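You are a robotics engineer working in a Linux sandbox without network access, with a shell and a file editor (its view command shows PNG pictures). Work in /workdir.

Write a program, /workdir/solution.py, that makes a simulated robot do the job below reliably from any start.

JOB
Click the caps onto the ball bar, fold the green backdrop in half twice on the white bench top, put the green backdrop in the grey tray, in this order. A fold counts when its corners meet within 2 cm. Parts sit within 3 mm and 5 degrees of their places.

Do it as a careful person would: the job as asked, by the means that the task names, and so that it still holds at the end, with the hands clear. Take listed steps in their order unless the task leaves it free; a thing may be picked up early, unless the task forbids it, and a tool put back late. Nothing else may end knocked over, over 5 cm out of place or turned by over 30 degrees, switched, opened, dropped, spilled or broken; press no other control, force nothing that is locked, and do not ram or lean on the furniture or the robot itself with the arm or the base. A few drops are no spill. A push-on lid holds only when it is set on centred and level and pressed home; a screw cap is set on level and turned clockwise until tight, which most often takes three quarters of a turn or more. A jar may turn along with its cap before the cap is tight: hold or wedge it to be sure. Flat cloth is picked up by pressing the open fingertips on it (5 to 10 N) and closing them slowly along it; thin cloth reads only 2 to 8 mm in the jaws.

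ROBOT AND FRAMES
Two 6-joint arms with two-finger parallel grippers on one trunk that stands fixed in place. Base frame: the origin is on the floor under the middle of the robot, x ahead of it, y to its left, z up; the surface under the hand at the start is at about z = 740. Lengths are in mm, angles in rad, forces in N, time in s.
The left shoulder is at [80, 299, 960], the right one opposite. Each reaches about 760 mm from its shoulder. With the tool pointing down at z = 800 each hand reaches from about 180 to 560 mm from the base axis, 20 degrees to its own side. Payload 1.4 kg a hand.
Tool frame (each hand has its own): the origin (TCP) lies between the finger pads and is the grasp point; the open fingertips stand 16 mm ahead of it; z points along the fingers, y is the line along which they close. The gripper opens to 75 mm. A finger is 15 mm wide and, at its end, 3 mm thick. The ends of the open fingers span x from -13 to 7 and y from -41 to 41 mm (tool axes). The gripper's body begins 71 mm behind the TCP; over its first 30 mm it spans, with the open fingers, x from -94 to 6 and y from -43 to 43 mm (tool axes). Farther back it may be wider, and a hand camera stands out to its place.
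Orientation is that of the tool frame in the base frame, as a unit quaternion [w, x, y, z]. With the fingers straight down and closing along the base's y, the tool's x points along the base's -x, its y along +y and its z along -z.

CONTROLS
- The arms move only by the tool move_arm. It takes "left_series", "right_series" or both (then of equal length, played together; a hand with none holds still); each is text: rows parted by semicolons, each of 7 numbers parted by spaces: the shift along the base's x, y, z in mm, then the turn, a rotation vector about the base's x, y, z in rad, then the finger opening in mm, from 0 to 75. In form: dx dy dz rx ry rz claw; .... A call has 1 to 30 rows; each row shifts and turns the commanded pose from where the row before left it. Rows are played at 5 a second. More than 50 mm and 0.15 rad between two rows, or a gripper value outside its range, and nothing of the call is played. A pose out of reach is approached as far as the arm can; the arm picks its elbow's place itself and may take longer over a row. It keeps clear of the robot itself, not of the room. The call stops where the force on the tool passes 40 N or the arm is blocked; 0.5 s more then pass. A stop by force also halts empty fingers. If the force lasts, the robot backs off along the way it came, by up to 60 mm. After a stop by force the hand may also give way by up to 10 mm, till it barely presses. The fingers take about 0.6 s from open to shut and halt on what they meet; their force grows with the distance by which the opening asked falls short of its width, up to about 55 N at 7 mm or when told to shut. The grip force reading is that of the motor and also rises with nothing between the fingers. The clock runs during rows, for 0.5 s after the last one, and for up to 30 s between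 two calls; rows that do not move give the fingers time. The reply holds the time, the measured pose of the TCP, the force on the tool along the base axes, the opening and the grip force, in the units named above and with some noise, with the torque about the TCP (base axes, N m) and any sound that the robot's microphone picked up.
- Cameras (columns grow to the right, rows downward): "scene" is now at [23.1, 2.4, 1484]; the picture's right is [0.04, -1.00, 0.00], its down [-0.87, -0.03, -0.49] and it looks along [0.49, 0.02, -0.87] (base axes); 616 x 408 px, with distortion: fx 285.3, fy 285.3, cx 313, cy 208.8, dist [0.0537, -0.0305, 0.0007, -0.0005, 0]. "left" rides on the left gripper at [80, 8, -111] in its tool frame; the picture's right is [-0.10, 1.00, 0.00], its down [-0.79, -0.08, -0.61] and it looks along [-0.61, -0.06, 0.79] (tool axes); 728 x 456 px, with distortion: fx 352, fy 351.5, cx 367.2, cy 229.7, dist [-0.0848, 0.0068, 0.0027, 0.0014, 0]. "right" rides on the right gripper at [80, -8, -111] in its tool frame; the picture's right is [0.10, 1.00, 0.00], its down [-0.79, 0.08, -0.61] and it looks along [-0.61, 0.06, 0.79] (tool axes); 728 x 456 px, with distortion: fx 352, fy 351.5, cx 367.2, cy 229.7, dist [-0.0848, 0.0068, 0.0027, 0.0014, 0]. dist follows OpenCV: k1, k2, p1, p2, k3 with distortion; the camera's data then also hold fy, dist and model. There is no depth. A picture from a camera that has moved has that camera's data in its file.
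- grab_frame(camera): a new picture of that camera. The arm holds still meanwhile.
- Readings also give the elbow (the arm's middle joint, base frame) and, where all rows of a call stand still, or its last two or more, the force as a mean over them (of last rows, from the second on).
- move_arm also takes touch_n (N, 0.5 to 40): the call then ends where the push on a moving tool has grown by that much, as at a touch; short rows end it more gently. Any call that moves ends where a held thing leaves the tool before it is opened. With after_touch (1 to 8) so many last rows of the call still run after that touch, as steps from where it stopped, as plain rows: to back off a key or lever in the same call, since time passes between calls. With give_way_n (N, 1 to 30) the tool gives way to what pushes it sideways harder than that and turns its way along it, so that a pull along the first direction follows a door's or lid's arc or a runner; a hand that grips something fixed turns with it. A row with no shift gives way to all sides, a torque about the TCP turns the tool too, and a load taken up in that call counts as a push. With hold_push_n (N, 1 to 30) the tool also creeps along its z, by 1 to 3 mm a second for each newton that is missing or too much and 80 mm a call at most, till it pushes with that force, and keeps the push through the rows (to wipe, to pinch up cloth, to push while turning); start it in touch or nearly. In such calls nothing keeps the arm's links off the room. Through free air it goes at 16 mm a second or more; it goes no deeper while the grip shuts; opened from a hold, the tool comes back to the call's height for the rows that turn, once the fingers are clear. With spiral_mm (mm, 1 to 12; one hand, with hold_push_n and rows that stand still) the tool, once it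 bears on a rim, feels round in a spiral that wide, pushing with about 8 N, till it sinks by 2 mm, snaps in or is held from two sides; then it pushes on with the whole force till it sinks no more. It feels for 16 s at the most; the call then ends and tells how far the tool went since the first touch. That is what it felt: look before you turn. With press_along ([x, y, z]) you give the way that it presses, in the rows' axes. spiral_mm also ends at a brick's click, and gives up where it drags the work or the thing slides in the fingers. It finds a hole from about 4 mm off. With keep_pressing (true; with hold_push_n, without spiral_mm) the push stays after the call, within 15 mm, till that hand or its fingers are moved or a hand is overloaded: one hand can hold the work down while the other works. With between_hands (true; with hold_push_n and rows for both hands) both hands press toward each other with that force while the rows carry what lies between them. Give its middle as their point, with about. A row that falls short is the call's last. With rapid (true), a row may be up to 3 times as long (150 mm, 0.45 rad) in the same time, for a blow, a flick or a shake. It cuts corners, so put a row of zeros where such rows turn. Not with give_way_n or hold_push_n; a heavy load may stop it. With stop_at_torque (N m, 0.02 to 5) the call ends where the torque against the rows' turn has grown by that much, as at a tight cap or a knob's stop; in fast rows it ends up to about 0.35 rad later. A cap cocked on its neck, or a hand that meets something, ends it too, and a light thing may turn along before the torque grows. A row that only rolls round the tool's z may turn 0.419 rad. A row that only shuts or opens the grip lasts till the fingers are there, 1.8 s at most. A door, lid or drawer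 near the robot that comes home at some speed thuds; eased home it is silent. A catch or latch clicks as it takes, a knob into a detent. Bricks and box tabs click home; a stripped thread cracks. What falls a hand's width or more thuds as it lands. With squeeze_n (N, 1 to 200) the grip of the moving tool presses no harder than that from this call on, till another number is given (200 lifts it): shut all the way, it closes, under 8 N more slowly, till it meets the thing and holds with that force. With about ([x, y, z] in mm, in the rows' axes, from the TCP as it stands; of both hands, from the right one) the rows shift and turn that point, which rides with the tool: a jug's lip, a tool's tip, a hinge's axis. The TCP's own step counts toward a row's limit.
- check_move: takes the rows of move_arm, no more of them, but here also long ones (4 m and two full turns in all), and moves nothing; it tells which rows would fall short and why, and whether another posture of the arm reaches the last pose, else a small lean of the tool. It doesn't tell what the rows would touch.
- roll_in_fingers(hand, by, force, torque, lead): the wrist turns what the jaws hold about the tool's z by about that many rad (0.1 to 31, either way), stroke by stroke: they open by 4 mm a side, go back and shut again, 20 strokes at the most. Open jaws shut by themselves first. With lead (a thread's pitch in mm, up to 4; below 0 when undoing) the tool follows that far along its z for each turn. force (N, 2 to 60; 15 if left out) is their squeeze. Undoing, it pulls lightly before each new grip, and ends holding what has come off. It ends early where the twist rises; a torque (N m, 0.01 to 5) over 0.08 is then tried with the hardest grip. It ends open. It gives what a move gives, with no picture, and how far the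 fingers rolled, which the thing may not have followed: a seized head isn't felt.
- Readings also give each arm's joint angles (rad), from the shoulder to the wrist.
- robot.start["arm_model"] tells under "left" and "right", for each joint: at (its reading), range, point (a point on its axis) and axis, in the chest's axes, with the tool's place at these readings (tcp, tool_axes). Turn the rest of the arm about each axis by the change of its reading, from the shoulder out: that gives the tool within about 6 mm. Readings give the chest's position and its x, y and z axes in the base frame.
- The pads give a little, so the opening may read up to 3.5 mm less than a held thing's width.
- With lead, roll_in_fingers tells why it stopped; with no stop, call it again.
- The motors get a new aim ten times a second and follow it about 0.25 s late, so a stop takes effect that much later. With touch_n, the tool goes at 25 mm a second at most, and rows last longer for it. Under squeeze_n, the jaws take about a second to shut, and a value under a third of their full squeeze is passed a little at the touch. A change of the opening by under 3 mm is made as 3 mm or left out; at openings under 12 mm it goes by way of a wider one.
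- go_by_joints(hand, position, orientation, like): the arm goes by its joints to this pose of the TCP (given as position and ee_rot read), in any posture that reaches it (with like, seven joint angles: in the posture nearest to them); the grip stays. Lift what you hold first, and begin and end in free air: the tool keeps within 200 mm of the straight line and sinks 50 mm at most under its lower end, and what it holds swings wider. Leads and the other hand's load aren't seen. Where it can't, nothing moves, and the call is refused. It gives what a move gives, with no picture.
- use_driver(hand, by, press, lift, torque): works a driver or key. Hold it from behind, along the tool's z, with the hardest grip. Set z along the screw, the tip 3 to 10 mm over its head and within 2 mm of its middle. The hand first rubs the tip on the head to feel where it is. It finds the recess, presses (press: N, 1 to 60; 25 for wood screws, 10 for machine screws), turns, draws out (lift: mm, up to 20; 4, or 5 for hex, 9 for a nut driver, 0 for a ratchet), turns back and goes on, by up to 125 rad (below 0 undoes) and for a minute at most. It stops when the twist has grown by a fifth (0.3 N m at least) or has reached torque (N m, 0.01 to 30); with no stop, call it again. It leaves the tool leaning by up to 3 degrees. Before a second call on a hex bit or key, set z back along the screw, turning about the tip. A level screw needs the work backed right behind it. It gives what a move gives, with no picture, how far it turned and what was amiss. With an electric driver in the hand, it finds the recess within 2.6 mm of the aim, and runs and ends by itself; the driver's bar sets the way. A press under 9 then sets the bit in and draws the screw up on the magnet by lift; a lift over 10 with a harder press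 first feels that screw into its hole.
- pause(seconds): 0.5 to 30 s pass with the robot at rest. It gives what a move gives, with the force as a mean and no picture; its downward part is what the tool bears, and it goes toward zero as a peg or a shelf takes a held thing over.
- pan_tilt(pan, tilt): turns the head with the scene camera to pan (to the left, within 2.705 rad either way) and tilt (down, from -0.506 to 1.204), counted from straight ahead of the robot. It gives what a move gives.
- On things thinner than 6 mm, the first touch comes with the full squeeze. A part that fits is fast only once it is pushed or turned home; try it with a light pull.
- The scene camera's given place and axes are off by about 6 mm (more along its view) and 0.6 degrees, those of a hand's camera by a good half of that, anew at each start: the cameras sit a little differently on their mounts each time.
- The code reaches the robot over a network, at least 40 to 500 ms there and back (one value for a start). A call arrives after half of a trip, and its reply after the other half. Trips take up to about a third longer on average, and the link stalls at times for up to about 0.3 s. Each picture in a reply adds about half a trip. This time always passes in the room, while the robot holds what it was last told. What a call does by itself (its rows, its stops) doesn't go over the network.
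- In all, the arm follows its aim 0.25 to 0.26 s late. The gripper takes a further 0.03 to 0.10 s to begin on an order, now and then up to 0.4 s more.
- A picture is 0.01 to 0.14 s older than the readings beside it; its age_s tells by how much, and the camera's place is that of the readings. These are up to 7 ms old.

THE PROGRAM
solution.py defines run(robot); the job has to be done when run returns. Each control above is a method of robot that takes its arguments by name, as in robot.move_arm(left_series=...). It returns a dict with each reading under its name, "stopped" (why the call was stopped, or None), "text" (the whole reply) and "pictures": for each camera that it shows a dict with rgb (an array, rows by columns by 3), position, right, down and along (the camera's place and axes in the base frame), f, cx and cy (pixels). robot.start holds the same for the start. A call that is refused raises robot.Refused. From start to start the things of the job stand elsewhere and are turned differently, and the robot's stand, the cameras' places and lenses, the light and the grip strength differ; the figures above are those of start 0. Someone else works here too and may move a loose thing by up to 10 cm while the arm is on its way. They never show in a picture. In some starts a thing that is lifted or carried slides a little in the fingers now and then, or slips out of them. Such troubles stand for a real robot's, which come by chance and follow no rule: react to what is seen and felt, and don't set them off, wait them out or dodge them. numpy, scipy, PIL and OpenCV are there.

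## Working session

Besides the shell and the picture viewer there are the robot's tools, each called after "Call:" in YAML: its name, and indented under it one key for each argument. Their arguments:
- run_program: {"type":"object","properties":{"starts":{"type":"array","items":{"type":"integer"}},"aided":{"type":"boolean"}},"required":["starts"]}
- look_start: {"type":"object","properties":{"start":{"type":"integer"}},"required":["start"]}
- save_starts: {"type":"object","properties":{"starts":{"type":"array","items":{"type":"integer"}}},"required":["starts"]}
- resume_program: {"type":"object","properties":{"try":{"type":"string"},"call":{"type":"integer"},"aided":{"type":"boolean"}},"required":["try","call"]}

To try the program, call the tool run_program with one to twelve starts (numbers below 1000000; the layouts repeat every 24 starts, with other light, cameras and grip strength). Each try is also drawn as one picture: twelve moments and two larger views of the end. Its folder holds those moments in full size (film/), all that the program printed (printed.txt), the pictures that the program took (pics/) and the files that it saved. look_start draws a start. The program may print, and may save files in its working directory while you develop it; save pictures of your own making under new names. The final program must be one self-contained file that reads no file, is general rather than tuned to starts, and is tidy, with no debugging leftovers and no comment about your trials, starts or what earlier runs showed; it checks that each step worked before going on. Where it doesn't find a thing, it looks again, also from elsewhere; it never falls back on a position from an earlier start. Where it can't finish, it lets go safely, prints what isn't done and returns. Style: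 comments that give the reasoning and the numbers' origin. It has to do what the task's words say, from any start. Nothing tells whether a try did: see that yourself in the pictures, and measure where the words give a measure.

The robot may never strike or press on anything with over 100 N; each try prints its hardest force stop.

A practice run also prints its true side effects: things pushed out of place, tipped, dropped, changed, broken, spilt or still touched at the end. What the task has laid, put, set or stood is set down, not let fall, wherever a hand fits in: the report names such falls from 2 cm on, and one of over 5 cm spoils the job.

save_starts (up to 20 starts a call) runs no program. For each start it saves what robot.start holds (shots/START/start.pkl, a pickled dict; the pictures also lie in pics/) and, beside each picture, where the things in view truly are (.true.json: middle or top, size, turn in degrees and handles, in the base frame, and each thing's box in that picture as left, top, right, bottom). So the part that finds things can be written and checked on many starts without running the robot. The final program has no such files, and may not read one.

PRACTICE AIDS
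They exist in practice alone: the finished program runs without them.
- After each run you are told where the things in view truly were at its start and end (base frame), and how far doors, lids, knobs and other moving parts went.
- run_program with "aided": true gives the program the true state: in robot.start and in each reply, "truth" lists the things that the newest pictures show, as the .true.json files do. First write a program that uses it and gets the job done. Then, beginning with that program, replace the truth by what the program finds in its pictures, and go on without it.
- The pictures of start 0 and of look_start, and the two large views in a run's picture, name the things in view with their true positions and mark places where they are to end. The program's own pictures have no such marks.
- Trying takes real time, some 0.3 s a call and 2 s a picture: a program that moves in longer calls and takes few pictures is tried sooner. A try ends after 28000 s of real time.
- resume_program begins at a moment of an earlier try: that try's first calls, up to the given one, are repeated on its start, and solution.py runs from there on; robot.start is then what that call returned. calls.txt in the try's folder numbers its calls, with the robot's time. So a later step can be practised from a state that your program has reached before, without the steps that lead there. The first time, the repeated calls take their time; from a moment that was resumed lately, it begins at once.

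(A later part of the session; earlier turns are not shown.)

```bash
cd /workdir && sed -n 1365,1760p solution.py
```

```text
    for pan, tilt in HEAD_TURNS:
        rig.turn_head(pan, tilt)
        view = rig.look("scene")
        found = find_bar(view)
        if found is not None:
            calibration.set_landmark("bar", found, [15, 15, 3 * DEG])
            if calibration.see_bar(view):
                break
    else:
        raise Failure("the ball bar was not found")
    rig.room.frame = calibration.bar.copy()
    if not calibrate(rig, "left", raised(calibration.bar, BAR_TOP), lambda view: track_bar(rig, view), 7, (290, 360), 1.3):
        raise Failure("the left arm could not be calibrated")
    rig.room.frame = calibration.bar.copy()


# --------------------------------------------------------------------------------------
# The caps. They lie on their sides and must go onto the balls open end down, so the hand
# takes each one leaning some 45 degrees along it, and sets it on leaning the other way.
# A cap that lies wrong for that is first laid down somewhere better.
# --------------------------------------------------------------------------------------

CAP_HAND = "left"
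CAP_OPENING = 58.0  # 10 mm free on either side of a cap
CAP_WIDTHS = (32.0, 39.5)  # what the jaws read with a cap in them
OVER_BALL = 58.0  # the cap's rim is then 14 mm above the ball
# A grip is a cap's centre and axis in tool axes. It is made from the angle between the
# cap's axis and the fingers, how far behind the cap's middle the pads take it, and how
# far toward the fingertips.
GRIP_ROWS = grid(np.arange(-180, 180, 5) * DEG, (-16, 0, 8, 16), (1, 5, 10))
GRIP_AXES = np.c_[np.sin(GRIP_ROWS[:, 0]), 0 * GRIP_ROWS[:, 0], np.cos(GRIP_ROWS[:, 0])]
GRIP_CENTRES = np.c_[0 * GRIP_ROWS[:, :2], GRIP_ROWS[:, 2]] + GRIP_ROWS[:, 1:2] * GRIP_AXES
GRIP_COST = 0.08 * np.abs(GRIP_ROWS[:, 1] - 4) + 0.2 * GRIP_ROWS[:, 2]  # deep and central grips hold best
UPRIGHT_SPINS = np.arange(0, 360, 7.5) * DEG
LYING_SPINS = np.r_[-20:21:5, 160:201:5] * DEG  # 0 and 180 degrees have the jaws level


def grips(rows):
    return GRIP_CENTRES[rows], GRIP_AXES[rows]


def holding_poses(grip, place):
    """Tool poses that put a cap, in this grip or these grips, at a place; one for each spin about its axis."""
    (held_centre, held_axis), (centre, axis) = grip, place
    upright = abs(axis[2]) > 0.7
    spins = (UPRIGHT_SPINS if upright else LYING_SPINS)[:, None]
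    level_jaws = unit(np.cross(level(0) if upright else UP, axis))
    jaws = np.cos(spins) * level_jaws + np.sin(spins) * np.cross(axis, level_jaws)
    outer = np.stack([np.cross(jaws, axis), jaws, 0 * jaws + axis], -1)
    across = unit(np.cross([0, 1.0, 0], held_axis))
    inner = np.stack([across, np.cross(held_axis, across), held_axis], -2)
    axes = outer @ inner[..., None, :, :]
    return centre - (axes @ held_centre[..., None, :, None])[..., 0], axes


def holding_pose(grip, place, spin):
    positions, axes = holding_poses(grip, place)
    return positions[spin], axes[spin]


def way_out(axes):
    """The most upward direction in which the open jaws slide off a cap."""
    jaws = axes[..., 1]
    return unit(UP - jaws * jaws[..., 2:])


def rate_holding(room, grip, place, **spared):
    """Rates holding_poses by their ease there and 60 mm above; 12 mm is as good as any more."""
    position, axes = holding_poses(grip, place)
    rating = np.minimum(room.ease(CAP_HAND, (position, axes), CAP_OPENING, **spared), 12)
    some = rating > 0
    above = position[some] + 60 * way_out(axes[some]), axes[some]
    rating[some] = np.minimum(rating[some], room.ease(CAP_HAND, above, CAP_OPENING, **spared))
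    # Of equals, level jaws close without rolling the cap, and a wrist near its middle is stiffest.
    twist = np.abs(inverse(CAP_HAND, position, axes)[0][..., 4:] - JOINT_MIDDLE[4:]).max(-1)
    return rating - 2 * np.abs(axes[..., 2, 1]) - 0.3 * twist


def rate_balls(room, grip):
    """{free ball: ratings for setting a cap on it in this grip}

    The hand passes over the near balls on its way to the far ones, so those are served first.
    """
    free = [k for k in (3, 2, 1, 0) if k not in room.capped]
    return {k: np.minimum(rate_holding(room, grip, (room.seat(k), -UP), ball=k), most) for k, most in zip(free, (12, 7, 6.8, 6.6))}


def rate_grips_for_balls(room):
    """For each grip, how well it suits the best free ball. The pads must hold the cap's upper half."""
    rating = np.full(len(GRIP_ROWS), -9.0)
    rows = (np.abs(GRIP_ROWS[:, 0]) < 66 * DEG) & (GRIP_ROWS[:, 1] >= 0)
    rating[rows] = np.max([r.max(1) for r in rate_balls(room, grips(rows)).values()], 0)
    return rating


def perched_on(room, cap):
    """The free ball that a cap rests on, if any."""
    return next((k for k in range(4) if np.linalg.norm((cap[0] - room.seat(k))[:2]) < 12), None)


def find_perched(view, room, ball):
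    """A cap that rests on a ball, as high as the rim lets it or lower; None if there is none."""
    cap, contrast = match_cap(view, [(room.seat(ball) + h * UP, -UP) for h in range(0, 40, 4)], 3)
    return cap if contrast > 0.55 else None


def survey_caps(rig):
    """Lists the loose caps from the scene camera, turning the head if some are missing."""
    room = rig.room
    rig.go_home(*SIDE)
    for pan, tilt in HEAD_TURNS:
        rig.turn_head(pan, tilt)
        view = rig.look("scene")
        track_bar(rig, view)
        room.caps = [cap for cap in (find_perched(view, room, k) for k in range(4) if k not in room.capped) if cap]
        known = room.caps + [(room.seat(k), UP) for k in room.capped]
        view.hidden = view.cover([cap_body(*cap) for cap in known], grow=2)
        left = view.red & ~view.hidden
        while left.any():
            _, labels, stats, middles = cv2.connectedComponentsWithStats(left.astype(np.uint8))
            k = 1 + stats[1:, cv2.CC_STAT_AREA].argmax()
            if stats[k, cv2.CC_STAT_AREA] < 20:  # the farthest caps cover about 100 px
                break
            near = view.on_plane(middles[k], LYING_Z)
            cap = find_cap(view, near, 36) if room.inside_bench(near) > -5 else None
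            found = labels == k if cap is None else view.cover([cap_body(*cap)], grow=2)
            if cap is not None:
                room.caps.append(cap)
                view.hidden |= found
            left &= ~(found if (left & found).any() else labels == k)
        if len(room.caps) + len(room.capped) >= 4:
            return


def cap_view(rig):
    """A picture from the hand that also refreshes the calibration, with seated caps masked out."""
    room = rig.room
    view = rig.look(CAP_HAND)
    rig.calibration.see_bar(view, room.capped, [k for k in (perched_on(room, cap) for cap in room.caps) if k is not None])
    view.pose = rig.calibration.camera_pose(view)  # what counts is the cap's place as the arm reckons it
    return view


def find_again(view, room, cap, reach):
    """The same cap in a new view, with its open end kept; None if it has gone."""
    ball = perched_on(room, cap)
    seen = find_cap(view, cap[0], reach) if ball is None else find_perched(view, room, ball)
    if seen is None:
        return None
    if ball is not None:
        return fit_cap(view, seen, np.eye(6)[:5], [3, 3, 5, 0.15, 0.15])[0]
    return seen[0], seen[1] * (1 if seen[1] @ cap[1] >= 0 else -1)


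def inspect_cap(rig, cap):
    """Looks at a cap's end from close by. Gives the cap with its axis toward the open end, or None."""
    room, arm = rig.room, rig.arms[CAP_HAND]
    (positions, axes), eyes = viewpoints(rig, CAP_HAND, cap[0], (220, 300))
    sights = eyes - cap[0]
    free = np.min([room.distance(cap[0] + t * unit(sights), cap=cap, ball=perched_on(room, cap)) for t in (30, 50, 75)], 0)
    merit = np.minimum(np.abs(unit(sights) @ cap[1]), 0.72) - np.linalg.norm(sights, axis=1) / 2000 - (free < 18) \
        - 0.05 * np.linalg.norm(arm.angles((positions, axes)) - JOINT_MIDDLE, axis=1)
    vote, seen = 0.0, None
    for _ in range(3):
        k = merit.argmax()
        merit -= np.linalg.norm(eyes - eyes[k], axis=1) < 80  # a second look is from elsewhere
        rig.travel(CAP_HAND, (positions[k], axes[k]), CAP_OPENING)
        view = cap_view(rig)
        again = find_again(view, room, seen or cap, 30)
        if again is None:
            continue
        seen = again
        outward, squareness, brightness = end_brightness(view, seen)
        # Seen at 0.45 or more squarely, closed ends measure over 0.9 and open ones under 0.8.
        vote += (outward @ seen[1]) * np.clip(0.85 - brightness, -0.12, 0.2) * np.clip(squareness - 0.25, 0, 0.3) / 0.3
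        if abs(vote) > 0.08:
            break
    return seen and (seen[0], seen[1] * (1 if vote >= 0 else -1))


def holds_cap(rig):
    arm = rig.arms[CAP_HAND]
    return arm.opening == 0 and CAP_WIDTHS[0] < arm.width < CAP_WIDTHS[1]


def choose_grip(room, cap):
    """The grip and spin in which to take a cap, if possible straight to a ball, and their rating."""
    picks = rate_holding(room, (GRIP_CENTRES, GRIP_AXES), cap, cap=cap, ball=perched_on(room, cap))
    direct = np.minimum(picks.max(1), rate_grips_for_balls(room))
    # For laying the cap down again, fingers square to it leave the most choice.
    rating = direct if direct.max() > 4.5 else picks.max(1) - 2 * np.abs(GRIP_AXES[:, 2])
    row = (rating - GRIP_COST).argmax()
    return grips(row), picks[row].argmax(), picks[row].max()


def take_cap(rig, cap):
    """Picks a cap up. Gives the grip, or None."""
    room, arm = rig.room, rig.arms[CAP_HAND]
    grip, spin, rating = choose_grip(room, cap)
    if rating < 4.5 and (roll_cap(rig, cap) or rating < 1):
        return None
    pose = holding_pose(grip, cap, spin)
    out = way_out(pose[1])
    rig.travel(CAP_HAND, shifted(pose, 60 * out), CAP_OPENING)
    rig.line(CAP_HAND, shifted(pose, 45 * out), step=8)
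    seen = find_again(cap_view(rig), room, cap, 15)
    if seen is None or np.linalg.norm(seen[0] - cap[0]) > 14 or seen[1] @ cap[1] < np.cos(12 * DEG):
        return None
    pose = holding_pose(grip, seen, spin)
    for height in (30, 6):
        rig.line(CAP_HAND, shifted(pose, height * out), step=6)
        rig.settle(CAP_HAND, shifted(pose, height * out), within=2.5)
    rig.line(CAP_HAND, pose, step=3)
    rig.grip({CAP_HAND: 0}, rows=1)
    if not holds_cap(rig):
        rig.grip({CAP_HAND: CAP_OPENING}, rows=1)
    else:
        room.caps = [other for other in room.caps if other is not cap]
    rig.line(CAP_HAND, shifted(arm.target, 12 * out), shifted(pose, 60 * out), step=10)
    return grip if holds_cap(rig) else None


def plan_roll(room, cap):
    """A stroke of the shut fingers that rolls a cap to where it is easier to take: its first pose and its shift."""
    centre, axis = cap
    outward = level(heading(centre - arm_root(CAP_HAND)))
    across = unit(np.cross(UP, axis)) if abs(axis[2]) < 0.7 else outward

    def gain(way):
        later = centre + 40 * way, axis
        if room.inside_bench(centre + 80 * way) < 25 or room.distance(later[0], cap=cap) < 28:
            return -np.inf
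        return rate_holding(room, (GRIP_CENTRES, GRIP_AXES), later, cap=cap).max() - 2 * way @ outward

    way = max((across, -across), key=gain)
    # The fingertips start behind the cap and as far below its crest as the reach allows.
    behind, along, height = grid(np.arange(6, 35, 4), (-12, 0, 12), np.arange(20, 37, 2)).T
    tips = raised(centre, BENCH_Z) - behind[:, None] * way + along[:, None] * axis + height[:, None] * UP
    turns = grid(heading(outward) + np.array([-10, 0, 10]) * DEG, np.arange(30, 71, 4) * DEG, np.arange(-90, 91, 30) * DEG)
    axes = np.array([tool_axes(yaw, lean) @ turn_about(2, roll) for yaw, lean, roll in turns])
    corners = axes @ np.array([[-7, -3, 16], [-7, 3, 16], [7, -3, 16], [7, 3, 16.0]]).T
    lowest = corners[np.arange(len(axes)), :, corners[:, 2].argmin(1)]
    positions, axes = (tips[:, None] - lowest).reshape(-1, 3), np.tile(axes, (len(tips), 1, 1))
    ease = room.ease(CAP_HAND, (positions, axes), 0)
    for shift in (30 * way, 60 * way):
        some = ease > 0
        ease[some] = np.minimum(ease[some], room.ease(CAP_HAND, (positions[some] + shift, axes[some]), 0, cap=cap))
    merit = np.where(ease > 1, np.minimum(ease, 4) - np.repeat(0.7 * height + 0.15 * np.abs(along), len(turns)), -np.inf)
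    k = merit.argmax()
    return ((positions[k], axes[k]), 60 * way) if np.isfinite(merit[k] + gain(way)) else None


def roll_cap(rig, cap):
    """Rolls a cap that is hard to reach. False if there is no way to."""
    stroke = plan_roll(rig.room, cap)
    if stroke is None:
        return False
    pose, shift = stroke
    rig.travel(CAP_HAND, shifted(pose, 45 * UP), 0)
    rig.line(CAP_HAND, shifted(pose, 20 * UP), step=5)
    rig.settle(CAP_HAND, shifted(pose, 20 * UP), within=2.5, tries=5)
    rig.line(CAP_HAND, pose, step=3)
    rig.line(CAP_HAND, shifted(pose, shift), step=3)  # slowly, or the cap would run on
    rig.line(CAP_HAND, shifted(pose, shift + 50 * UP), step=10)
    return True


def see_grip(rig, view, grip):
    """The grip as a picture shows it. Between the pads, a cap can slide two ways and turn one."""
    position, axes = rig.calibration.tool_pose(CAP_HAND, view.q, view.pull)
    ways = [np.r_[axes[:, 0], 0, 0, 0], np.r_[axes[:, 1], 0, 0, 0], np.r_[axes[:, 2], 0, 0, 0], np.r_[0, 0, 0, axes[:, 1]]]
    (centre, axis), share = fit_cap(view, (position + axes @ grip[0], axes @ grip[1]), ways, [4, 0.7, 4, 4 * DEG])
    outward, squareness, brightness = end_brightness(view, (centre, axis))
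    seen = (centre - position) @ axes, axis @ axes
    if share < 0.35:
        return grip
    if squareness > 0.7 and brightness < 0.7:  # plainly the open end
        return seen[0], outward @ axes
    return seen


def choose_resting_place(room, grip, near):
    """Where to lay the held cap, and with which spin, so that it can be taken straight to a ball.

    Failing that, it goes where it can be gripped squarely, since that grip can turn it any way.
    """
    plain = (GRIP_ROWS[:, 1] > 0) & (GRIP_ROWS[:, 2] == 1)
    worth = np.where(np.abs(GRIP_AXES[:, 2]) < 0.01, 4, rate_grips_for_balls(room) * (np.abs(GRIP_AXES[:, 0]) > 0.6))
    rows = plain & (worth > 3)
    spots = from_frame(room.frame, grid(np.arange(-120, 200, 40), (150, 115, 80, -100, -150), [LYING_Z + 3]))
    spots = spots[room.distance(spots) > 48]
    on_cloth = in_frame(room.frame, spots)[:, 1] < 0  # a last resort: the fingers may ruck it
    best = (0, None, None)
    for k in np.argsort(np.linalg.norm(spots - near, axis=1) + 1000 * on_cloth):
        if best[0] > (3.9 if on_cloth[k] else min(8, worth.max() - 1)):
            break
        for angle in np.arange(0, 360, 22.5) * DEG:
            place = spots[k], level(angle)
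            rating = rate_holding(room, grip, place)
            if rating.max() > best[0]:
                onward = np.minimum(rate_holding(room, grips(rows), (spots[k] - 3 * UP, place[1])).max(1), worth[rows])
                merit = min(rating.max(), max(onward.max(), 1))
                best = max(best, (merit, place, rating.argmax()), key=lambda choice: choice[0])
    return best[1:]


def lay_cap_down(rig, grip):
    room, arm = rig.room, rig.arms[CAP_HAND]
    place, spin = choose_resting_place(room, grip, arm.pose[0])
    if place is None:
        raise Failure("there is no room to lay a cap down")
    pose = holding_pose(grip, place, spin)
    out = way_out(pose[1])
    rig.travel(CAP_HAND, shifted(pose, 60 * out), held=grip[0])
    rig.line(CAP_HAND, shifted(pose, 20 * out), shifted(pose, -5 * out), step=6)
    rig.grip({CAP_HAND: CAP_OPENING}, rows=1)
    rig.line(CAP_HAND, shifted(pose, 60 * out), step=8)
    room.caps.append(place)


def press_home(rig, pose):
    """Lowers the held cap over a ball and pushes ever harder until it clicks. True if it is home."""
    arm, clicks = rig.arms[CAP_HAND], rig.clicks
    try:
        rig.line(CAP_HAND, shifted(pose, 22 * UP), step=4)
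        if arm.pose[0][2] > pose[0][2] + 36:  # the rim stands on the ball
            return False
        rig.line(CAP_HAND, pose, step=4)
        for force in (8, 14, 19, 24, 29, 34):  # caps click at about 15 N
            rig.play({CAP_HAND: [arm.step_to(arm.goal, 0, arm.give(-force * UP))] + [np.zeros(7)] * 2})
            if rig.clicks > clicks or arm.pose[0][2] < pose[0][2] - 14:
                break
        rig.play({CAP_HAND: [arm.step_to(arm.goal, 0, arm.give(-share * force * UP)) for share in (0.6, 0.3, 0)]})
    except Stopped:
        pass  # that ends the push too; what counts is the click
    return rig.clicks > clicks


def click_cap(rig, grip, ball, spin):
    """Sets the held cap on a ball. If it will not click, it is lifted off again."""
    room = rig.room
    pose = holding_pose(grip, (room.seat(ball), -UP), spin)
    rig.travel(CAP_HAND, shifted(pose, (OVER_BALL + 10) * UP), held=grip[0])
    for _ in range(3):
        view = rig.look(CAP_HAND)
        seen = track_bar(rig, view)
        view.pose = rig.calibration.camera_pose(view)
        grip = see_grip(rig, view, grip)
        before, pose = pose, holding_pose(grip, (room.seat(ball), -UP), spin)
        if np.linalg.norm(pose[0] - before[0]) > 25 or rate_balls(room, grip)[ball][spin] < 0 or not holds_cap(rig):
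            return grip  # the bar or the cap has moved: plan again
        rig.line(CAP_HAND, shifted(pose, OVER_BALL * UP), step=6)
        rig.settle(CAP_HAND, shifted(pose, OVER_BALL * UP), within=1.8)
        clicked = press_home(rig, pose)
        rig.calibration.loosen("bar", [2, 2, 1 * DEG])
        if clicked:  # the bar is loose, and would come up with the cap
            room.capped.add(ball)
            rig.grip({CAP_HAND: CAP_OPENING}, rows=1)
        rig.line(CAP_HAND, shifted(pose, (OVER_BALL + 10) * UP), step=8)
        rig.anchor(CAP_HAND)
        if clicked:
            return None
    lay_cap_down(rig, grip)


def click_caps(rig):
    room, grip, tried, stops = rig.room, None, [], 0
    for _ in range(40):
        if stops > 6:
            break
        try:
            if holds_cap(rig):
                grip = see_grip(rig, cap_view(rig), grip)
                ratings = rate_balls(room, grip)
                ball = max(ratings, key=lambda k: ratings[k].max())
                if ratings[ball].max() > 2:
                    grip = click_cap(rig, grip, ball, ratings[ball].argmax())
                else:
                    lay_cap_down(rig, grip)
                continue
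            survey_caps(rig)
            if len(room.capped) == 4:
                return
            if not room.caps:
                raise Failure("a cap is missing")
            # Near caps first, as they are in the way of the far ones; those that gave trouble last.
            cap = min(room.caps, key=lambda c: np.linalg.norm(c[0] - arm_root(CAP_HAND))
                      + 200 * sum(np.linalg.norm(c[0] - spot) < 20 for spot in tried))
            tried.append(cap[0])
            seen = inspect_cap(rig, cap)
            if seen is not None:
                room.caps = [seen if other is cap else other for other in room.caps]
                grip = take_cap(rig, seen)
        except Stopped as stop:
            stops += 1
            rig.back_off(CAP_HAND)
```

```bash
cd /workdir && sed -n 1760,2060p solution.py
```

```text
            rig.back_off(CAP_HAND)
    raise Failure("not all caps would click on")


# --------------------------------------------------------------------------------------
# Handling cloth. It is limp, slides easily on the bench but not on itself, and keeps a
# crease wherever it has been pinched; so no pinch is made at a corner that has to lie flat.
# --------------------------------------------------------------------------------------

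DEPTH, WIDTH = 308.0, 388.0  # of the open cloth, pulled flat
ONE_LAYER, TWO_LAYERS = 0.8, 2.4  # the jaws read 1.4 to 2 mm on one pinched layer, 3 or more on two
EASY = 10.0  # an ease that is as good as any more
FOLD_HAND = "right"  # makes the second fold, and is the only one that reaches the tray


def on_tips(points, axes, opening=8.0):
    """The pose that has the middle of the fingertips over a point, and their lowest corner at its height."""
    lowest = (grid((-7, 7), (-opening / 2, opening / 2), [16]) @ axes[2]).min()
    return points - np.r_[16 * axes[:2, 2], lowest], axes


def rate_poses(rig, hand, options, opening):
    """For each option, a list of poses, the ease of the hardest of them. A stretched arm
    cannot press evenly, so the last 15 mm of its reach do not count."""
    poses = tuple(np.array([pose[i] for option in options for pose in option]) for i in (0, 1))
    ease = rig.room.ease(hand, shifted(poses, 6 * UP), opening)
    spare = rig.calibration.motor_angles(hand, poses)[1]
    return np.minimum(np.minimum(ease, spare - 15), EASY).reshape(len(options), -1).min(1)


def easiest(rig, hand, options, opening):
    """The first of the options that is about as easy as any."""
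    return options[(rate_poses(rig, hand, options, opening) - 0.1 * np.arange(len(options))).argmax()]


def room_round(room, corners):
    """How far an outline on the bench stays from other things."""
    border = np.linspace(corners, np.roll(corners, -1, 0), 12).reshape(-1, 3)
    return room.distance(raised(border, BENCH_Z + 10)).min()


def press(rig, poses, opening, force, hover=11):
    """Sets the fingertips down at {hand: pose} and leans on them. Gives the poses at the heights reached."""
    rig.lines({hand: [shifted(pose, (hover + z) * UP) for z in (7, 3, 0)] for hand, pose in poses.items()}, 15, opening)
    for hand, pose in poses.items():
        rig.settle(hand, shifted(pose, hover * UP), tries=3)
    rows = {}
    for hand, pose in poses.items():
        arm = rig.arms[hand]
        rows[hand] = [arm.step_to(arm.angles(shifted(pose, share * hover * UP)), opening) for share in (0.65, 0.3, 0)]
        rows[hand] += [arm.step_to(arm.goal, opening, arm.give(-share * force * UP)) for share in (0.5, 1, 1)]
    rig.play(rows)
    return {hand: shifted(pose, (rig.arms[hand].pose[0][2] - pose[0][2]) * UP) for hand, pose in poses.items()}


def lift_off(rig, hands, opening=None):
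    """Lets go of the cloth, if an opening is given, and lifts the hands from it."""
    if opening is not None:
        rig.grip({hand: opening for hand in hands}, rows=1)
    rig.lines({hand: [shifted(rig.arms[hand].target, z * UP) for z in (15, 70)] for hand in hands}, 15)


def drag(rig, ways):
    """Slides cloth under shut, pressed-down fingertips, from the first to the second of {hand: poses}.
    They are sent 10 mm farther, as the soft joints fall short by that much."""
    pressed = press(rig, {hand: way[0] for hand, way in ways.items()}, 0, 6, hover=14)
    length = max(np.linalg.norm(end[0] - start[0]) for start, end in ways.values())
    rows = {hand: [] for hand in ways}
    for gone in [*np.arange(5, length + 10, 5), length + 10, length + 10]:
        for hand, (start, end) in ways.items():
            arm = rig.arms[hand]
            pose = shifted(blend(start, end, gone / length), pressed[hand][0] - start[0])
            rows[hand].append(arm.step_to(arm.angles(pose), 0, arm.give(-6 * UP)))
    rig.play(rows)
    lift_off(rig, ways)


def shut_slowly(rig, hands, opening):
    """Shuts pressed-down fingers 8 mm at a time, so that the cloth between them rises in a ridge."""
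    commands = {hand: inverse(hand, *rig.arms[hand].told)[0] for hand in hands}
    for width in [*np.arange(opening - 8, 14, -8), 0]:
        try:
            rig.grip({hand: width for hand in hands}, rows=1)
        except Stopped:  # the ridge giving way feels to the robot as if a held thing had left it
            rig.play({hand: [rig.arms[hand].rows_to(commands[hand], width)] for hand in hands})


class Hook:
    """A grasp at an edge: one fingertip pins the cloth `bite` mm in, and the other comes along the
    bench from `gap` mm off the edge and pushes the cloth up between them."""

    def __init__(self, edge, inward, lean, bite, gap, thickness, most_tilt):
        self.pin, self.inward, self.lean = edge + bite * inward, inward, lean
        self.bite, self.opening, self.thickness, self.most_tilt = bite, bite + gap, thickness, most_tilt

    def pose(self, width=None):
        """The hand tilts as it shuts, so that one fingertip stays on the cloth and the other on the bench."""
        width = max(self.opening if width is None else width, 4)
        tilt = min(np.arctan(self.thickness / (width + 3)), self.most_tilt)
        axes = turn(tilt * np.cross(self.inward, UP)) @ tool_axes((heading(self.inward) - np.pi / 4) % np.pi - np.pi / 4, self.lean)
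        return on_tips(self.pin - width / 2 * np.cos(tilt) * self.inward - UP, axes, width)

    def set_down(self, rig, force, within):
        """Presses the fingertips down, and again while the hand's camera shows the bite to be
        off by more than `within` mm. False if it does not show the edge between the fingers."""
        arm, aim = rig.arms[FOLD_HAND], self.pose()
        along = np.outer(np.arange(-30, 31, 2), np.cross(self.inward, UP))
        for tries_left in range(4, -1, -1):
            self.sink = press(rig, {FOLD_HAND: aim}, self.opening, force)[FOLD_HAND][0] - aim[0]
            edge = self.pin - self.bite * self.inward + self.sink + 2 * UP + along
            found, good = find_border(rig.look(FOLD_HAND), edge, self.inward, 25)
            if good.sum() < 8:
                return False
            self.pin = self.pin + np.median((found - edge[good, :2]) @ self.inward[:2]) * self.inward
            self.miss = (arm.pose[0] - self.pose()[0]) @ self.inward
            if abs(self.miss) < within + 0.1 * (4 - tries_left) or not tries_left:
                return True
            rig.line(FOLD_HAND, shifted(aim, 14 * UP))
            aim = shifted(aim, -0.7 * self.miss * self.inward)

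    def shut(self, rig, force):
        """Shuts the fingers while the hand follows them, a row ahead as it lags. Gives the pose reached."""
        arm = rig.arms[FOLD_HAND]
        widths = [*np.arange(self.opening - 4, 11, -4), 0, 0]
        for _ in range(3):
            push = arm.give(self.inward - force * UP)
            try:
                rig.play({FOLD_HAND: [arm.step_to(arm.angles(shifted(self.pose(width - 4), self.sink)), width, push) for width in widths]})
                break
            except Stopped:
                widths = [0, 0]
        return shifted(self.pose(0), self.sink)


def holds_cloth(rig, hands, least=ONE_LAYER):
    return all(rig.arms[hand].width > least for hand in hands)


def carry(rig, ways, step):
    """Takes the held cloth along {hand: poses}; raises Stopped if it has left a hand."""
    rig.lines(ways, step)
    if not holds_cloth(rig, ways):
        raise Stopped("the cloth has slipped out")


# --------------------------------------------------------------------------------------
# The first fold. Both hands pinch the middles of the two sides and lift; the halves then
# hang together with their corners met, and are laid down trailing away from the robot.
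# --------------------------------------------------------------------------------------

PINCH_OPENING, PINCH_INSET = 40.0, 14.0
# Fingers tilted inward reach farther, but press with one corner only, and the cloth can then buckle
# beside them. So the cloth is rather drawn to where upright fingers reach it.
PINCH_TILTS = np.array([0, 6, 12]) * DEG
# The fingertips' way, as (distance beyond the fold's final line, height, forward lean): up till
# the cloth hangs free beyond its final end, then down a ramp that draws the end into its place.
DRAPE = [(169, 154, 22), (202, 174, 26), (198, 155, 26), (115, 128, 22), (40, 36, 25), (15, 8, 35)]
LAST_LEANS = np.array([35, 27, 19])  # the more lean, the flatter the fold is left; near its base an arm has less


def side_pinch(hand, corners, tilt):
    yaw = frame_of(corners)[2]
    spot = from_frame([*corners[[0, 3] if hand == "left" else [1, 2], :2].mean(0), yaw], [0, -SIDE[hand] * PINCH_INSET, CLOTH_Z])
    return on_tips(spot, tool_axes(yaw - SIDE[hand] * np.pi / 2, tilt), PINCH_OPENING)


def drape_poses(hand, fold, span, tilt, last_lean, way=DRAPE):
    """`fold` is the frame at the middle of the fold's final line."""
    return [on_tips(from_frame(fold, [x, SIDE[hand] * span / 2, CLOTH_Z + z]),
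                    tool_axes(fold[2] - SIDE[hand] * np.pi / 2, tilt, SIDE[hand] * (lean if z > 50 else min(lean, last_lean)) * DEG), 0)
            for x, z, lean in way]


def draw_spots(corners):
    """Where each hand presses to draw the open cloth nearer."""
    frame = frame_of(corners)
    return {hand: from_frame(frame, [22 - size_of(corners)[0] / 2, 140 * s, CLOTH_Z]) for hand, s in SIDE.items()}


def plan_pinch(rig, corners):
    """Where the open cloth should lie to be pinched (None if it can stay), and each hand's tilt."""
    room, frame = rig.room, frame_of(corners)
    moves = [(pull, pull * slant, share) for pull in np.arange(25, 151, 12.5) for slant in (-0.3, 0, 0.3) for share in (0, 0.5, 1)]
    places = [from_frame(frame + [-pull, aside, -share * np.clip(frame[2], -pull / 300, pull / 300)], in_frame(frame, corners))
              for pull, aside, share in moves]
    least = min(room_round(room, corners), 15)
    places = [corners] + [place for place in places if room_round(room, place) >= least
                          and room.inside_bench(np.array(list(draw_spots(place).values()))).min() > 20]
    ratings = {hand: rate_poses(rig, hand, [[side_pinch(hand, place, tilt)] for place in places for tilt in PINCH_TILTS],
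                                PINCH_OPENING).reshape(len(places), -1) - 40 * PINCH_TILTS for hand in SIDE}
    effort = np.array([np.linalg.norm(place - corners, axis=1).max() for place in places])
    can_stay = min(r[0, 0] for r in ratings.values()) > 2
    best = 0 if can_stay else (np.min([r.max(1) for r in ratings.values()], 0) - 0.01 * effort).argmax()
    return places[best] if best else None, {hand: PINCH_TILTS[np.minimum(r[best], 2).argmax()] for hand, r in ratings.items()}


def draw_near(rig, corners, place):
    """Slides the open cloth to a place under two shut hands; pulled by its near edge, it stays flat."""
    ways = {}
    for hand, s in SIDE.items():
        ways[hand] = easiest(rig, hand, [[on_tips(draw_spots(c)[hand], tool_axes(frame_of(c)[2] - s * yaw * DEG, lean * DEG))
                                          for c in (corners, place)] for lean in (0, 15) for yaw in (45, 90, 0)], 0)
        rig.travel(hand, shifted(ways[hand][0], 60 * UP), 0)
    if all(lies_at(rig.look(hand), corners) for hand in SIDE):
        drag(rig, ways)


def plan_strip(rig, corners, span, tilts):
    """Each hand's way to lay the strip down where it suits both folds best, and the strip's heading."""
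    room, middle = rig.room, frame_of(corners)
    folds = grid(np.arange(270, 440, 12), middle[1] + np.arange(-90, 91, 10), np.arange(-16, 9, 4) * DEG)
    strips = [rectangle([*from_frame(fold, [DEPTH / 4, 0, 0])[:2], fold[2]], DEPTH / 2, WIDTH) for fold in folds]
    free = np.array([min(room_round(room, strip) - 15, room.inside_bench(strip).min()) for strip in strips])
    some = np.argsort(-np.minimum(free, 18) + 0.01 * np.abs(folds[:, 0] - 330))[:min(300, max((free > 0).sum(), 10))]
    leans = {hand: np.array([rate_poses(rig, hand, [drape_poses(hand, folds[k], span, tilts[hand], lean, DRAPE[1::4]) for k in some], 0)
                             - 0.4 * (LAST_LEANS[0] - lean) for lean in LAST_LEANS]) for hand in SIDE}
    ratings = [leans[hand].max(0) for hand in SIDE]
    ratings.append(np.max([rate_poses(rig, FOLD_HAND, [second_fold_poses(room, strips[k], lean)[0] for k in some], 20) - 30 * lean
                           for lean in END_LEANS], 0))
    ratings.append(np.minimum(free[some] / 1.8, EASY))
    cost = 0.01 * np.abs(folds[some, 1] - middle[1]) + 0.005 * np.abs(folds[some, 0] - 330) + 2 * np.abs(folds[some, 2])
    best = (np.min(ratings, 0) + 0.2 * np.sum(ratings, 0) - cost).argmax()
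    fold = folds[some[best]]
    return {hand: drape_poses(hand, fold, span, tilts[hand], LAST_LEANS[leans[hand][:, best].argmax()]) for hand in SIDE}, fold[2]


def fingertips(arm):
    return arm.pose[0] + 16 * arm.pose[1][:, 2]


def off_middle(rig, corners):
    """For each hand, how far the middle of its side lies beyond its fingertips, as its own camera
    sees it; infinite where that does not see both the near and the far edge."""
    misses = {}
    for hand, ends in (("left", [0, 3]), ("right", [1, 2])):
        tips = fingertips(rig.arms[hand])
        found, seen = fit_outline(rig.look(hand), corners, 16, tips[2])
        misses[hand] = (found[ends].mean(0) - tips) @ level(frame_of(corners)[2]) if {NEAR, FAR} <= seen else np.inf
    return misses


def smooth_out(rig, poses):
    """Pulls flat what has buckled under {hand: pose}, by opening the pressed-down fingers."""
    rig.lines({hand: [shifted(pose, 40 * UP)] for hand, pose in poses.items()}, 15, 20)
    press(rig, poses, 20, 8, hover=20)
    for width in np.linspace(31, OPEN, 5):
        rig.grip({hand: width for hand in poses}, rows=1)
    lift_off(rig, poses)


def pinch_sides(rig, corners, tilts, fussy):
    """Pinches the middles of the cloth's sides. A ridge that rises off the middle would leave the
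    corners twice as far apart, so the hands check it before and after. True if both hold."""
    aims, ahead = {hand: side_pinch(hand, corners, tilts[hand]) for hand in SIDE}, level(frame_of(corners)[2])
    for tries_left in (2, 1, 0):
        press(rig, aims, PINCH_OPENING, 11, hover=9)
        misses = off_middle(rig, corners)
        if np.isinf(list(misses.values())).any():
            if fussy or not all(lies_at(rig.look(hand), corners) for hand in SIDE):
                return lift_off(rig, SIDE)
            break
        if np.abs(list(misses.values())).max() < 2.5 or not tries_left:
            break
        rig.lines({hand: [shifted(aim, 14 * UP)] for hand, aim in aims.items()})
        aims = {hand: shifted(aim, 0.7 * misses[hand] * ahead) for hand, aim in aims.items()}
    shut_slowly(rig, SIDE, PINCH_OPENING)
    gathered = corners + np.outer([1, 1, -1, -1], 14 * ahead)  # the ridge takes up 28 mm
    misses = off_middle(rig, gathered) if fussy else dict.fromkeys(SIDE, 0)
    if holds_cloth(rig, SIDE) and max(map(abs, misses.values())) < 4:
        return True
    lift_off(rig, SIDE, PINCH_OPENING)
    # A half that has become too short has buckled, about 25 mm from the pinch.
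    buckles = {hand: shifted(aims[hand], -25 * np.sign(miss) * ahead) for hand, miss in misses.items() if 4 <= abs(miss) < np.inf}
    if buckles:
        smooth_out(rig, buckles)


def fold_once(rig, corners, fussy):
    calibration = rig.calibration
    place, tilts = plan_pinch(rig, corners)
    if place is not None:
        return draw_near(rig, corners, place)
    for hand in SIDE:
        rig.travel(hand, shifted(side_pinch(hand, corners, tilts[hand]), 70 * UP), PINCH_OPENING)
    views = [rig.look(hand) for hand in SIDE]
    seen = [calibration.see_cloth(view) for view in views]
    corners = raised(calibration.cloth)
    if not (any(seen) and all(lies_at(view, corners) for view in views)):
        return  # it has been moved
    if not pinch_sides(rig, corners, tilts, fussy):
        return
    # The hands also take up any wrinkle: sagging, the cloth would drag on the bench.
    span = np.linalg.norm(fingertips(rig.arms["left"]) - fingertips(rig.arms["right"])) + np.clip(WIDTH - size_of(corners)[1], 0, 12) - 2
    carry(rig, {hand: [shifted(rig.arms[hand].target, 30 * UP)] for hand in SIDE}, 15)
    ways, yaw = plan_strip(rig, corners, span, tilts)
    carry(rig, {hand: way[:2] for hand, way in ways.items()}, 20)
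    rig.note(rig.robot.pause(seconds=1))  # for the swinging to die down
    for part, step in ((slice(2, 4), 10), (slice(4, 5), 20), (slice(5, 6), 10)):
        carry(rig, {hand: way[part] for hand, way in ways.items()}, step)
    rig.grip({hand: 30 for hand in SIDE}, rows=1)
    rig.lines({hand: [shifted(way[-1], z * UP - 25 * level(yaw)) for z in (25, 90)] for hand, way in ways.items()})
```

```bash
cd /workdir && sed -n 2060,2345p solution.py
```

```text
    rig.lines({hand: [shifted(way[-1], z * UP - 25 * level(yaw)) for z in (25, 90)] for hand, way in ways.items()})


# --------------------------------------------------------------------------------------
# The second fold. One hand takes the strip's right end and lays it onto the left end.
# --------------------------------------------------------------------------------------

END_BITE, END_GAP = 39.9, 10.1
END_INSET = 72.0  # from the far edge; nearer to the corners, the crease would bend them up
END_LEANS = np.array([0, 4, 8, 12]) * DEG  # upright is best, but leaning forward reaches farther
SLIDE = 115.0  # by how much the strip follows the hand as its end is lifted
# The fold forms where the hanging end meets the bench when it swings over, and does not roll
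# on after that. This height of the fingertips then puts the fold in the strip's middle.
TURN_HEIGHT = 197.0
# The fingertips' way from there, as (distance past their final place, height, lean to the left).
LAY = [(-125, TURN_HEIGHT - 25, 3), (-30, 45, 10), (16.5, 14, 12)]
LAY_BEYOND = 4.0  # the end comes to lie this much nearer to the robot than where the fingertips aim


def far_frame(corners, k):
    """The frame at a far corner of an outline, with the far side along its y."""
    return np.r_[corners[k][:2], heading(corners[3] - corners[2]) - np.pi / 2]


def end_hook(corners, lean):
    edge = corners[2] + END_INSET * unit(corners[1] - corners[2])
    return Hook(edge, level(far_frame(corners, 2)[2] + np.pi / 2), lean, END_BITE, END_GAP, 2.0, 6 * DEG)


def lay_pose(end, y, z, side, lean):
    """`end` is the far_frame at the strip's left end."""
    return on_tips(from_frame(end, [LAY_BEYOND - END_INSET, y - END_BITE, CLOTH_Z + z]), tool_axes(end[2], lean, side * DEG))


def second_fold_poses(room, strip, lean, share=1.0):
    """The hardest poses of the second fold, and how far the hand draws the strip toward the tray:
    this share of what it may. The fold stays 50 mm off the rim, to leave room for a finger."""
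    gap = in_frame(room.tray, (strip[[0, 3]] + strip[[1, 2]]) / 2)[:, 1].min() - TRAY_HALF[1]
    draw = share * np.clip(gap - SLIDE - 80, 0, 120)
    end = far_frame(strip - (SLIDE + draw) * unit(strip[3] - strip[2]), 3)
    return [end_hook(strip, lean).pose(), lay_pose(end, *LAY[0], lean + 6 * DEG), lay_pose(end, *LAY[-1], lean + 6 * DEG)], draw


def least_lean(rig, pose_for, lean):
    """Of the poses that lean forward at least this much, the most upright one that is in reach."""
    poses = [pose_for(lean + more) for more in np.arange(0, 30, 2) * DEG]
    return poses[(np.minimum(rate_poses(rig, FOLD_HAND, [[pose] for pose in poses], 20), 2) - 0.01 * np.arange(len(poses))).argmax()]


def look_at_sides(rig, corners, doubt, sides):
    """The outline as the folding hand's camera sees it, or else the scene camera; None unless these sides show."""
    for camera in (FOLD_HAND, "scene"):
        view = rig.look(camera)
        found, seen = fit_outline(view, corners, doubt)
        if sides <= seen:
            return found
    return None


def fold_again(rig, corners):
    # The hanging end turns with the fingers, so their lean is kept as even as the arm's reach allows.
    plans = [(lean, *second_fold_poses(rig.room, corners, lean, share)) for lean in END_LEANS for share in (0.25, 0.5, 0.75, 1)]
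    ratings = rate_poses(rig, FOLD_HAND, [poses for _, poses, _ in plans], 20)
    lean, _, draw = plans[(np.minimum(ratings, 7) - 0.1 * np.arange(len(plans))).argmax()]
    rig.travel(FOLD_HAND, shifted(end_hook(corners, lean + 3 * DEG).pose(), 80 * UP), END_BITE + END_GAP)
    corners = look_at_sides(rig, corners, 20, {RIGHT, FAR})
    if corners is None:
        return
    hook, yaw = end_hook(corners, lean), far_frame(corners, 2)[2]
    if not hook.set_down(rig, 13, 0.6):
        return lift_off(rig, [FOLD_HAND])
    pose = hook.shut(rig, 13)
    rig.line(FOLD_HAND, shifted(pose, 30 * UP))
    if not holds_cloth(rig, [FOLD_HAND], TWO_LAYERS) or rig.arms[FOLD_HAND].width > 7:
        rig.line(FOLD_HAND, shifted(pose, 8 * UP))
        return lift_off(rig, [FOLD_HAND], hook.opening)
    tips = raised(hook.pin) - draw * hook.inward
    carry(rig, {FOLD_HAND: [least_lean(rig, lambda a: on_tips(tips + TURN_HEIGHT * UP, tool_axes(yaw, a)), lean + 3 * DEG)]}, 20)
    flat = corners - (SLIDE + draw) * hook.inward  # only the strip's left end still lies flat
    flat[1:3] = flat[[0, 3]] - 150 * hook.inward
    flat = look_at_sides(rig, flat, 45, {LEFT, FAR})
    if flat is None:
        raise Stopped("the strip's other end is not to be seen")
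    end = far_frame(flat, 3)
    x, y, _ = in_frame(end, tips)
    way = [least_lean(rig, lambda a: lay_pose(end, *step, a), lean + more * DEG)
           for step, more in zip([(y + END_BITE, TURN_HEIGHT, 0), *LAY], (3, 6, 6, 6))]
    carry(rig, {FOLD_HAND: way}, 12)
    rig.grip({FOLD_HAND: 24}, rows=1)
    left = level(end[2] + np.pi / 2)
    rig.line(FOLD_HAND, *(shifted(way[-1], z * UP + y * left) for y, z in ((8, 10), (24, 25))), step=8)
    lift_off(rig, [FOLD_HAND])


# The grasp leaves the flap's end turned back. It is stroked out toward the far corner, then twice
# toward the near one: (the pin's distance from the far edge and from the open end, the stroke's slant).
STROKES = [(25, 78, 0), (59, 105, 45), (99, 65, 45)]


def stroke(rig, corners, depth, back, slant):
    """Strokes the packet flat: one finger pins it, and the other sweeps away from it as the grip opens."""
    arm, end = rig.arms[FOLD_HAND], far_frame(corners, 3)
    yaw = end[2] + slant * DEG

    def poses(lean):
        axes = turn(3 * DEG * level(yaw)) @ tool_axes(yaw, lean)  # the sweeping finger rides a little higher
        pin = on_tips(from_frame(end, [-depth, -back, corners[3][2] + 5]), axes)
        return [shifted(pin, axes[:, 1] * width / 2) for width in (4, OPEN)]

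    leans = np.arange(0, 42, 3) * DEG
    shut, spread = poses(leans[(rate_poses(rig, FOLD_HAND, [poses(lean) for lean in leans], OPEN) - leans).argmax()])
    rig.travel(FOLD_HAND, shifted(shut, 50 * UP), 0)
    sink = press(rig, {FOLD_HAND: shut}, 0, 5, hover=14)[FOLD_HAND][0] - shut[0]
    push = arm.give(-5 * UP)
    rig.play({FOLD_HAND: [arm.step_to(arm.angles(shifted(blend(shut, spread, (width - 4) / (OPEN - 4)), sink)), width, push)
                          for width in (*np.arange(12, OPEN, 5), OPEN - 1)]})
    lift_off(rig, [FOLD_HAND])


# --------------------------------------------------------------------------------------
# Into the tray. The packet is taken by its second fold, which holds all its layers, and is
# drawn in low over the rim; hanging free, its layers would slip on one another.
# --------------------------------------------------------------------------------------

FOLD_BITE, FOLD_GAP, FOLD_LEAN = 54.0, 11.0, 5 * DEG
# The packet comes over the rim on the tray's near side (x in the tray's frame), and goes on to the farthest
# of these lanes that the arm reaches well; on that slant, the rim drags least at the corners that have met.
ENTRY, LANES = -50.0, (25.0, 0.0, -20.0, -42.0)
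# The fingertips' way from the rim on, as (share of the way to the lane, y, height, tilt ahead). The rim holds the
# lowest layer back by 10 to 15 mm; bent round fingers that point ahead, that layer is drawn on by about as much.
STOW_WAY = [(0, 140, 60, 16), (0.13, 85, 66, 55), (0.87, 0, 62, 55), (1, -40, 38, 55), (1, -54, 20, 55), (1, -46, 14, 5)]


def track_tray(rig, view):
    """Notes where a view shows the tray. True if it does."""
    room = rig.room
    # Until it has been seen, the tray is sought at the other end of the work place from the bar.
    found = find_tray(view, from_frame(room.frame, [30, -630, 0]) if room.tray is None else room.tray)
    room.tray = room.tray if found is None else found
    return found is not None


def in_tray(room, view, corners):
    """Whether all of an outline is seen through the tray's opening."""
    eye = view.pose[0]
    at_rim = eye + (corners - eye) * (eye[2] - TRAY_RIM) / (eye[2] - CLOTH_Z)
    return (np.abs(in_frame(room.tray, at_rim)[:, :2]) < TRAY_HALF + 10).all()


def fold_hook(corners):
    return Hook(corners[1:3].mean(0), level(frame_of(corners)[2] + np.pi / 2), FOLD_LEAN, FOLD_BITE, FOLD_GAP, 4.7, 12 * DEG)


def stow_way(rig, pin, yaw, lane):
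    """How well a lane suits the arm, and the way into it with as much tilt as a moderate lean allows."""
    tray = rig.room.tray
    x, y, _ = in_frame(tray, pin)
    steps = [(x, y - 3, 18, 0), (ENTRY + (x - ENTRY) / 4, 180, 45, 0), *((ENTRY + share * (lane - ENTRY), *rest) for share, *rest in STOW_WAY)]
    total, way = lane, []
    for across, along, z, most in steps:
        spot, facing = from_frame(tray, [across, along, CLOTH_Z + z]), np.interp(along, [60, y], [tray[2], yaw])
        angles = grid(np.arange(5, 35, 2), np.arange(most, -1, -4))  # lean and tilt, in degrees
        poses = [on_tips(spot, tool_axes(facing, lean, -tilt)) for lean, tilt in angles * DEG]
        worth = 50 * np.minimum(rate_poses(rig, FOLD_HAND, [[pose] for pose in poses], 20), 2) + angles[:, 1] - (angles[:, 0] / 5) ** 2
        total += worth.max()
        way.append(poses[worth.argmax()])
    return total, way


def slide_packet(rig, corners, shift, floor):
    """Pulls the packet along by a point near its leading side."""
    spot = raised(corners.mean(0), floor + 6) + 60 * unit(shift)
    way = [least_lean(rig, lambda lean: on_tips(point, tool_axes(rig.room.tray[2], lean)), 0) for point in (spot, spot + shift)]
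    rig.travel(FOLD_HAND, shifted(way[0], 60 * UP), 0)
    drag(rig, {FOLD_HAND: way})


def stow(rig, corners):
    room, opening = rig.room, FOLD_BITE + FOLD_GAP
    # A packet left on the rim is pulled on in, or else back to where the fingers have room at its fold.
    fold_y = in_frame(room.tray, corners[1:3].mean(0))[1]
    if fold_y < 0:
        return slide_packet(rig, corners, raised(room.tray[:2]) - raised(corners.mean(0)), TRAY_FLOOR)
    if fold_y < TRAY_HALF[1] + 30:
        return slide_packet(rig, corners, (TRAY_HALF[1] + 60 - fold_y) * level(room.tray[2] + np.pi / 2), BENCH_Z)
    rig.travel(FOLD_HAND, shifted(fold_hook(corners).pose(), 80 * UP), opening)
    closer = look_at_sides(rig, corners, 20, {RIGHT})
    corners = corners if closer is None else closer  # the hook checks the edge once more
    hook = fold_hook(corners)
    if not hook.set_down(rig, 14, 2):
        return lift_off(rig, [FOLD_HAND])
    hook.shut(rig, 14)
    if not holds_cloth(rig, [FOLD_HAND], TWO_LAYERS):
        return lift_off(rig, [FOLD_HAND], opening)
    _, way = max((stow_way(rig, hook.pin, frame_of(corners)[2], lane) for lane in LANES), key=lambda rated: rated[0])
    carry(rig, {FOLD_HAND: way}, 12)
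    lift_off(rig, [FOLD_HAND], 26)


# --------------------------------------------------------------------------------------
# The cloth's part of the job
# --------------------------------------------------------------------------------------

def survey_cloth(rig):
    """Finds the tray and the cloth with the scene camera: the view, the cloth's outline and how well it is filled."""
    rig.go_home(*SIDE)
    for pan, tilt in HEAD_TURNS:
        rig.turn_head(pan, tilt)
        view = rig.look("scene")
        track_bar(rig, view)
        found = find_cloth(view, rig.room.inside_bench)
        if (track_tray(rig, view) or rig.room.tray is not None) and found is not None:
            return view, fit_outline(view, found[0], 12)[0], found[1]
    raise Failure("the backdrop or the tray was not found")


def count_folds(corners, fill):
    """How often the cloth is folded in half, going by its outline; None if it has some other shape."""
    for folds, size in enumerate([(DEPTH, WIDTH), (DEPTH / 2, WIDTH), (DEPTH / 2, WIDTH / 2)]):
        if fill > 0.8 and np.abs(size_of(corners) - size).max() < 35:
            return folds
    return None


def calibrate_on_cloth(rig):
    """Calibrates the right arm, and ties it to the left one, on the open cloth's corners."""
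    for hand, count in (("left", 3), ("right", 7)):
        target = from_frame(frame_of(raised(rig.calibration.cloth)), [-30, 90 * SIDE[hand], CLOTH_Z])
        done = calibrate(rig, hand, target, rig.calibration.see_cloth, count, (270, 340), 1.6)
        rig.go_home(hand)
        if not done:
            return False
    return True


def fold_and_stow(rig, done):
    """Does whatever the look of the cloth calls for, until it lies in the tray; notes its progress in `done`."""
    calibrated, strokes = False, []
    for turn_number in range(24):
        try:
            view, corners, fill = survey_cloth(rig)
            folds = count_folds(corners, fill)
            if folds == 0:
                rig.calibration.set_landmark("cloth", corners[:, :2], 6.0)
                rig.calibration.see_cloth(view)
                calibrated = calibrated or calibrate_on_cloth(rig)
                if calibrated:
                    fold_once(rig, raised(rig.calibration.cloth), turn_number < 4)
            elif folds == 1:
                strokes = list(STROKES)
                fold_again(rig, corners)
            elif folds is None:
                raise Failure("the backdrop is rumpled")
            elif strokes:
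                stroke(rig, corners, *strokes.pop(0))
            else:
                done.add("fold")
                if in_tray(rig.room, view, corners):
                    return done.add("stow")
                stow(rig, corners)
        except Stopped as stop:
            let_go(rig)
    raise Failure("the backdrop would not keep its shape")


# --------------------------------------------------------------------------------------
# The job
# --------------------------------------------------------------------------------------

STEPS = {"caps": "click the caps onto the ball bar", "fold": "fold the backdrop twice", "stow": "put the backdrop in the tray"}


def run(robot):
    rig, done = Rig(robot), set()
    try:
        get_bearings(rig)
        click_caps(rig)
        done.add("caps")
        fold_and_stow(rig, done)
    except (Failure, Stopped, robot.Refused) as trouble:
        print(f"Gave up: {trouble}. Not done:", "; ".join(text for step, text in STEPS.items() if step not in done))
        try:
            let_go(rig)
            rig.go_home(*SIDE)
        except (Stopped, robot.Refused):
            print("A hand could not be taken back to its resting place.")
```

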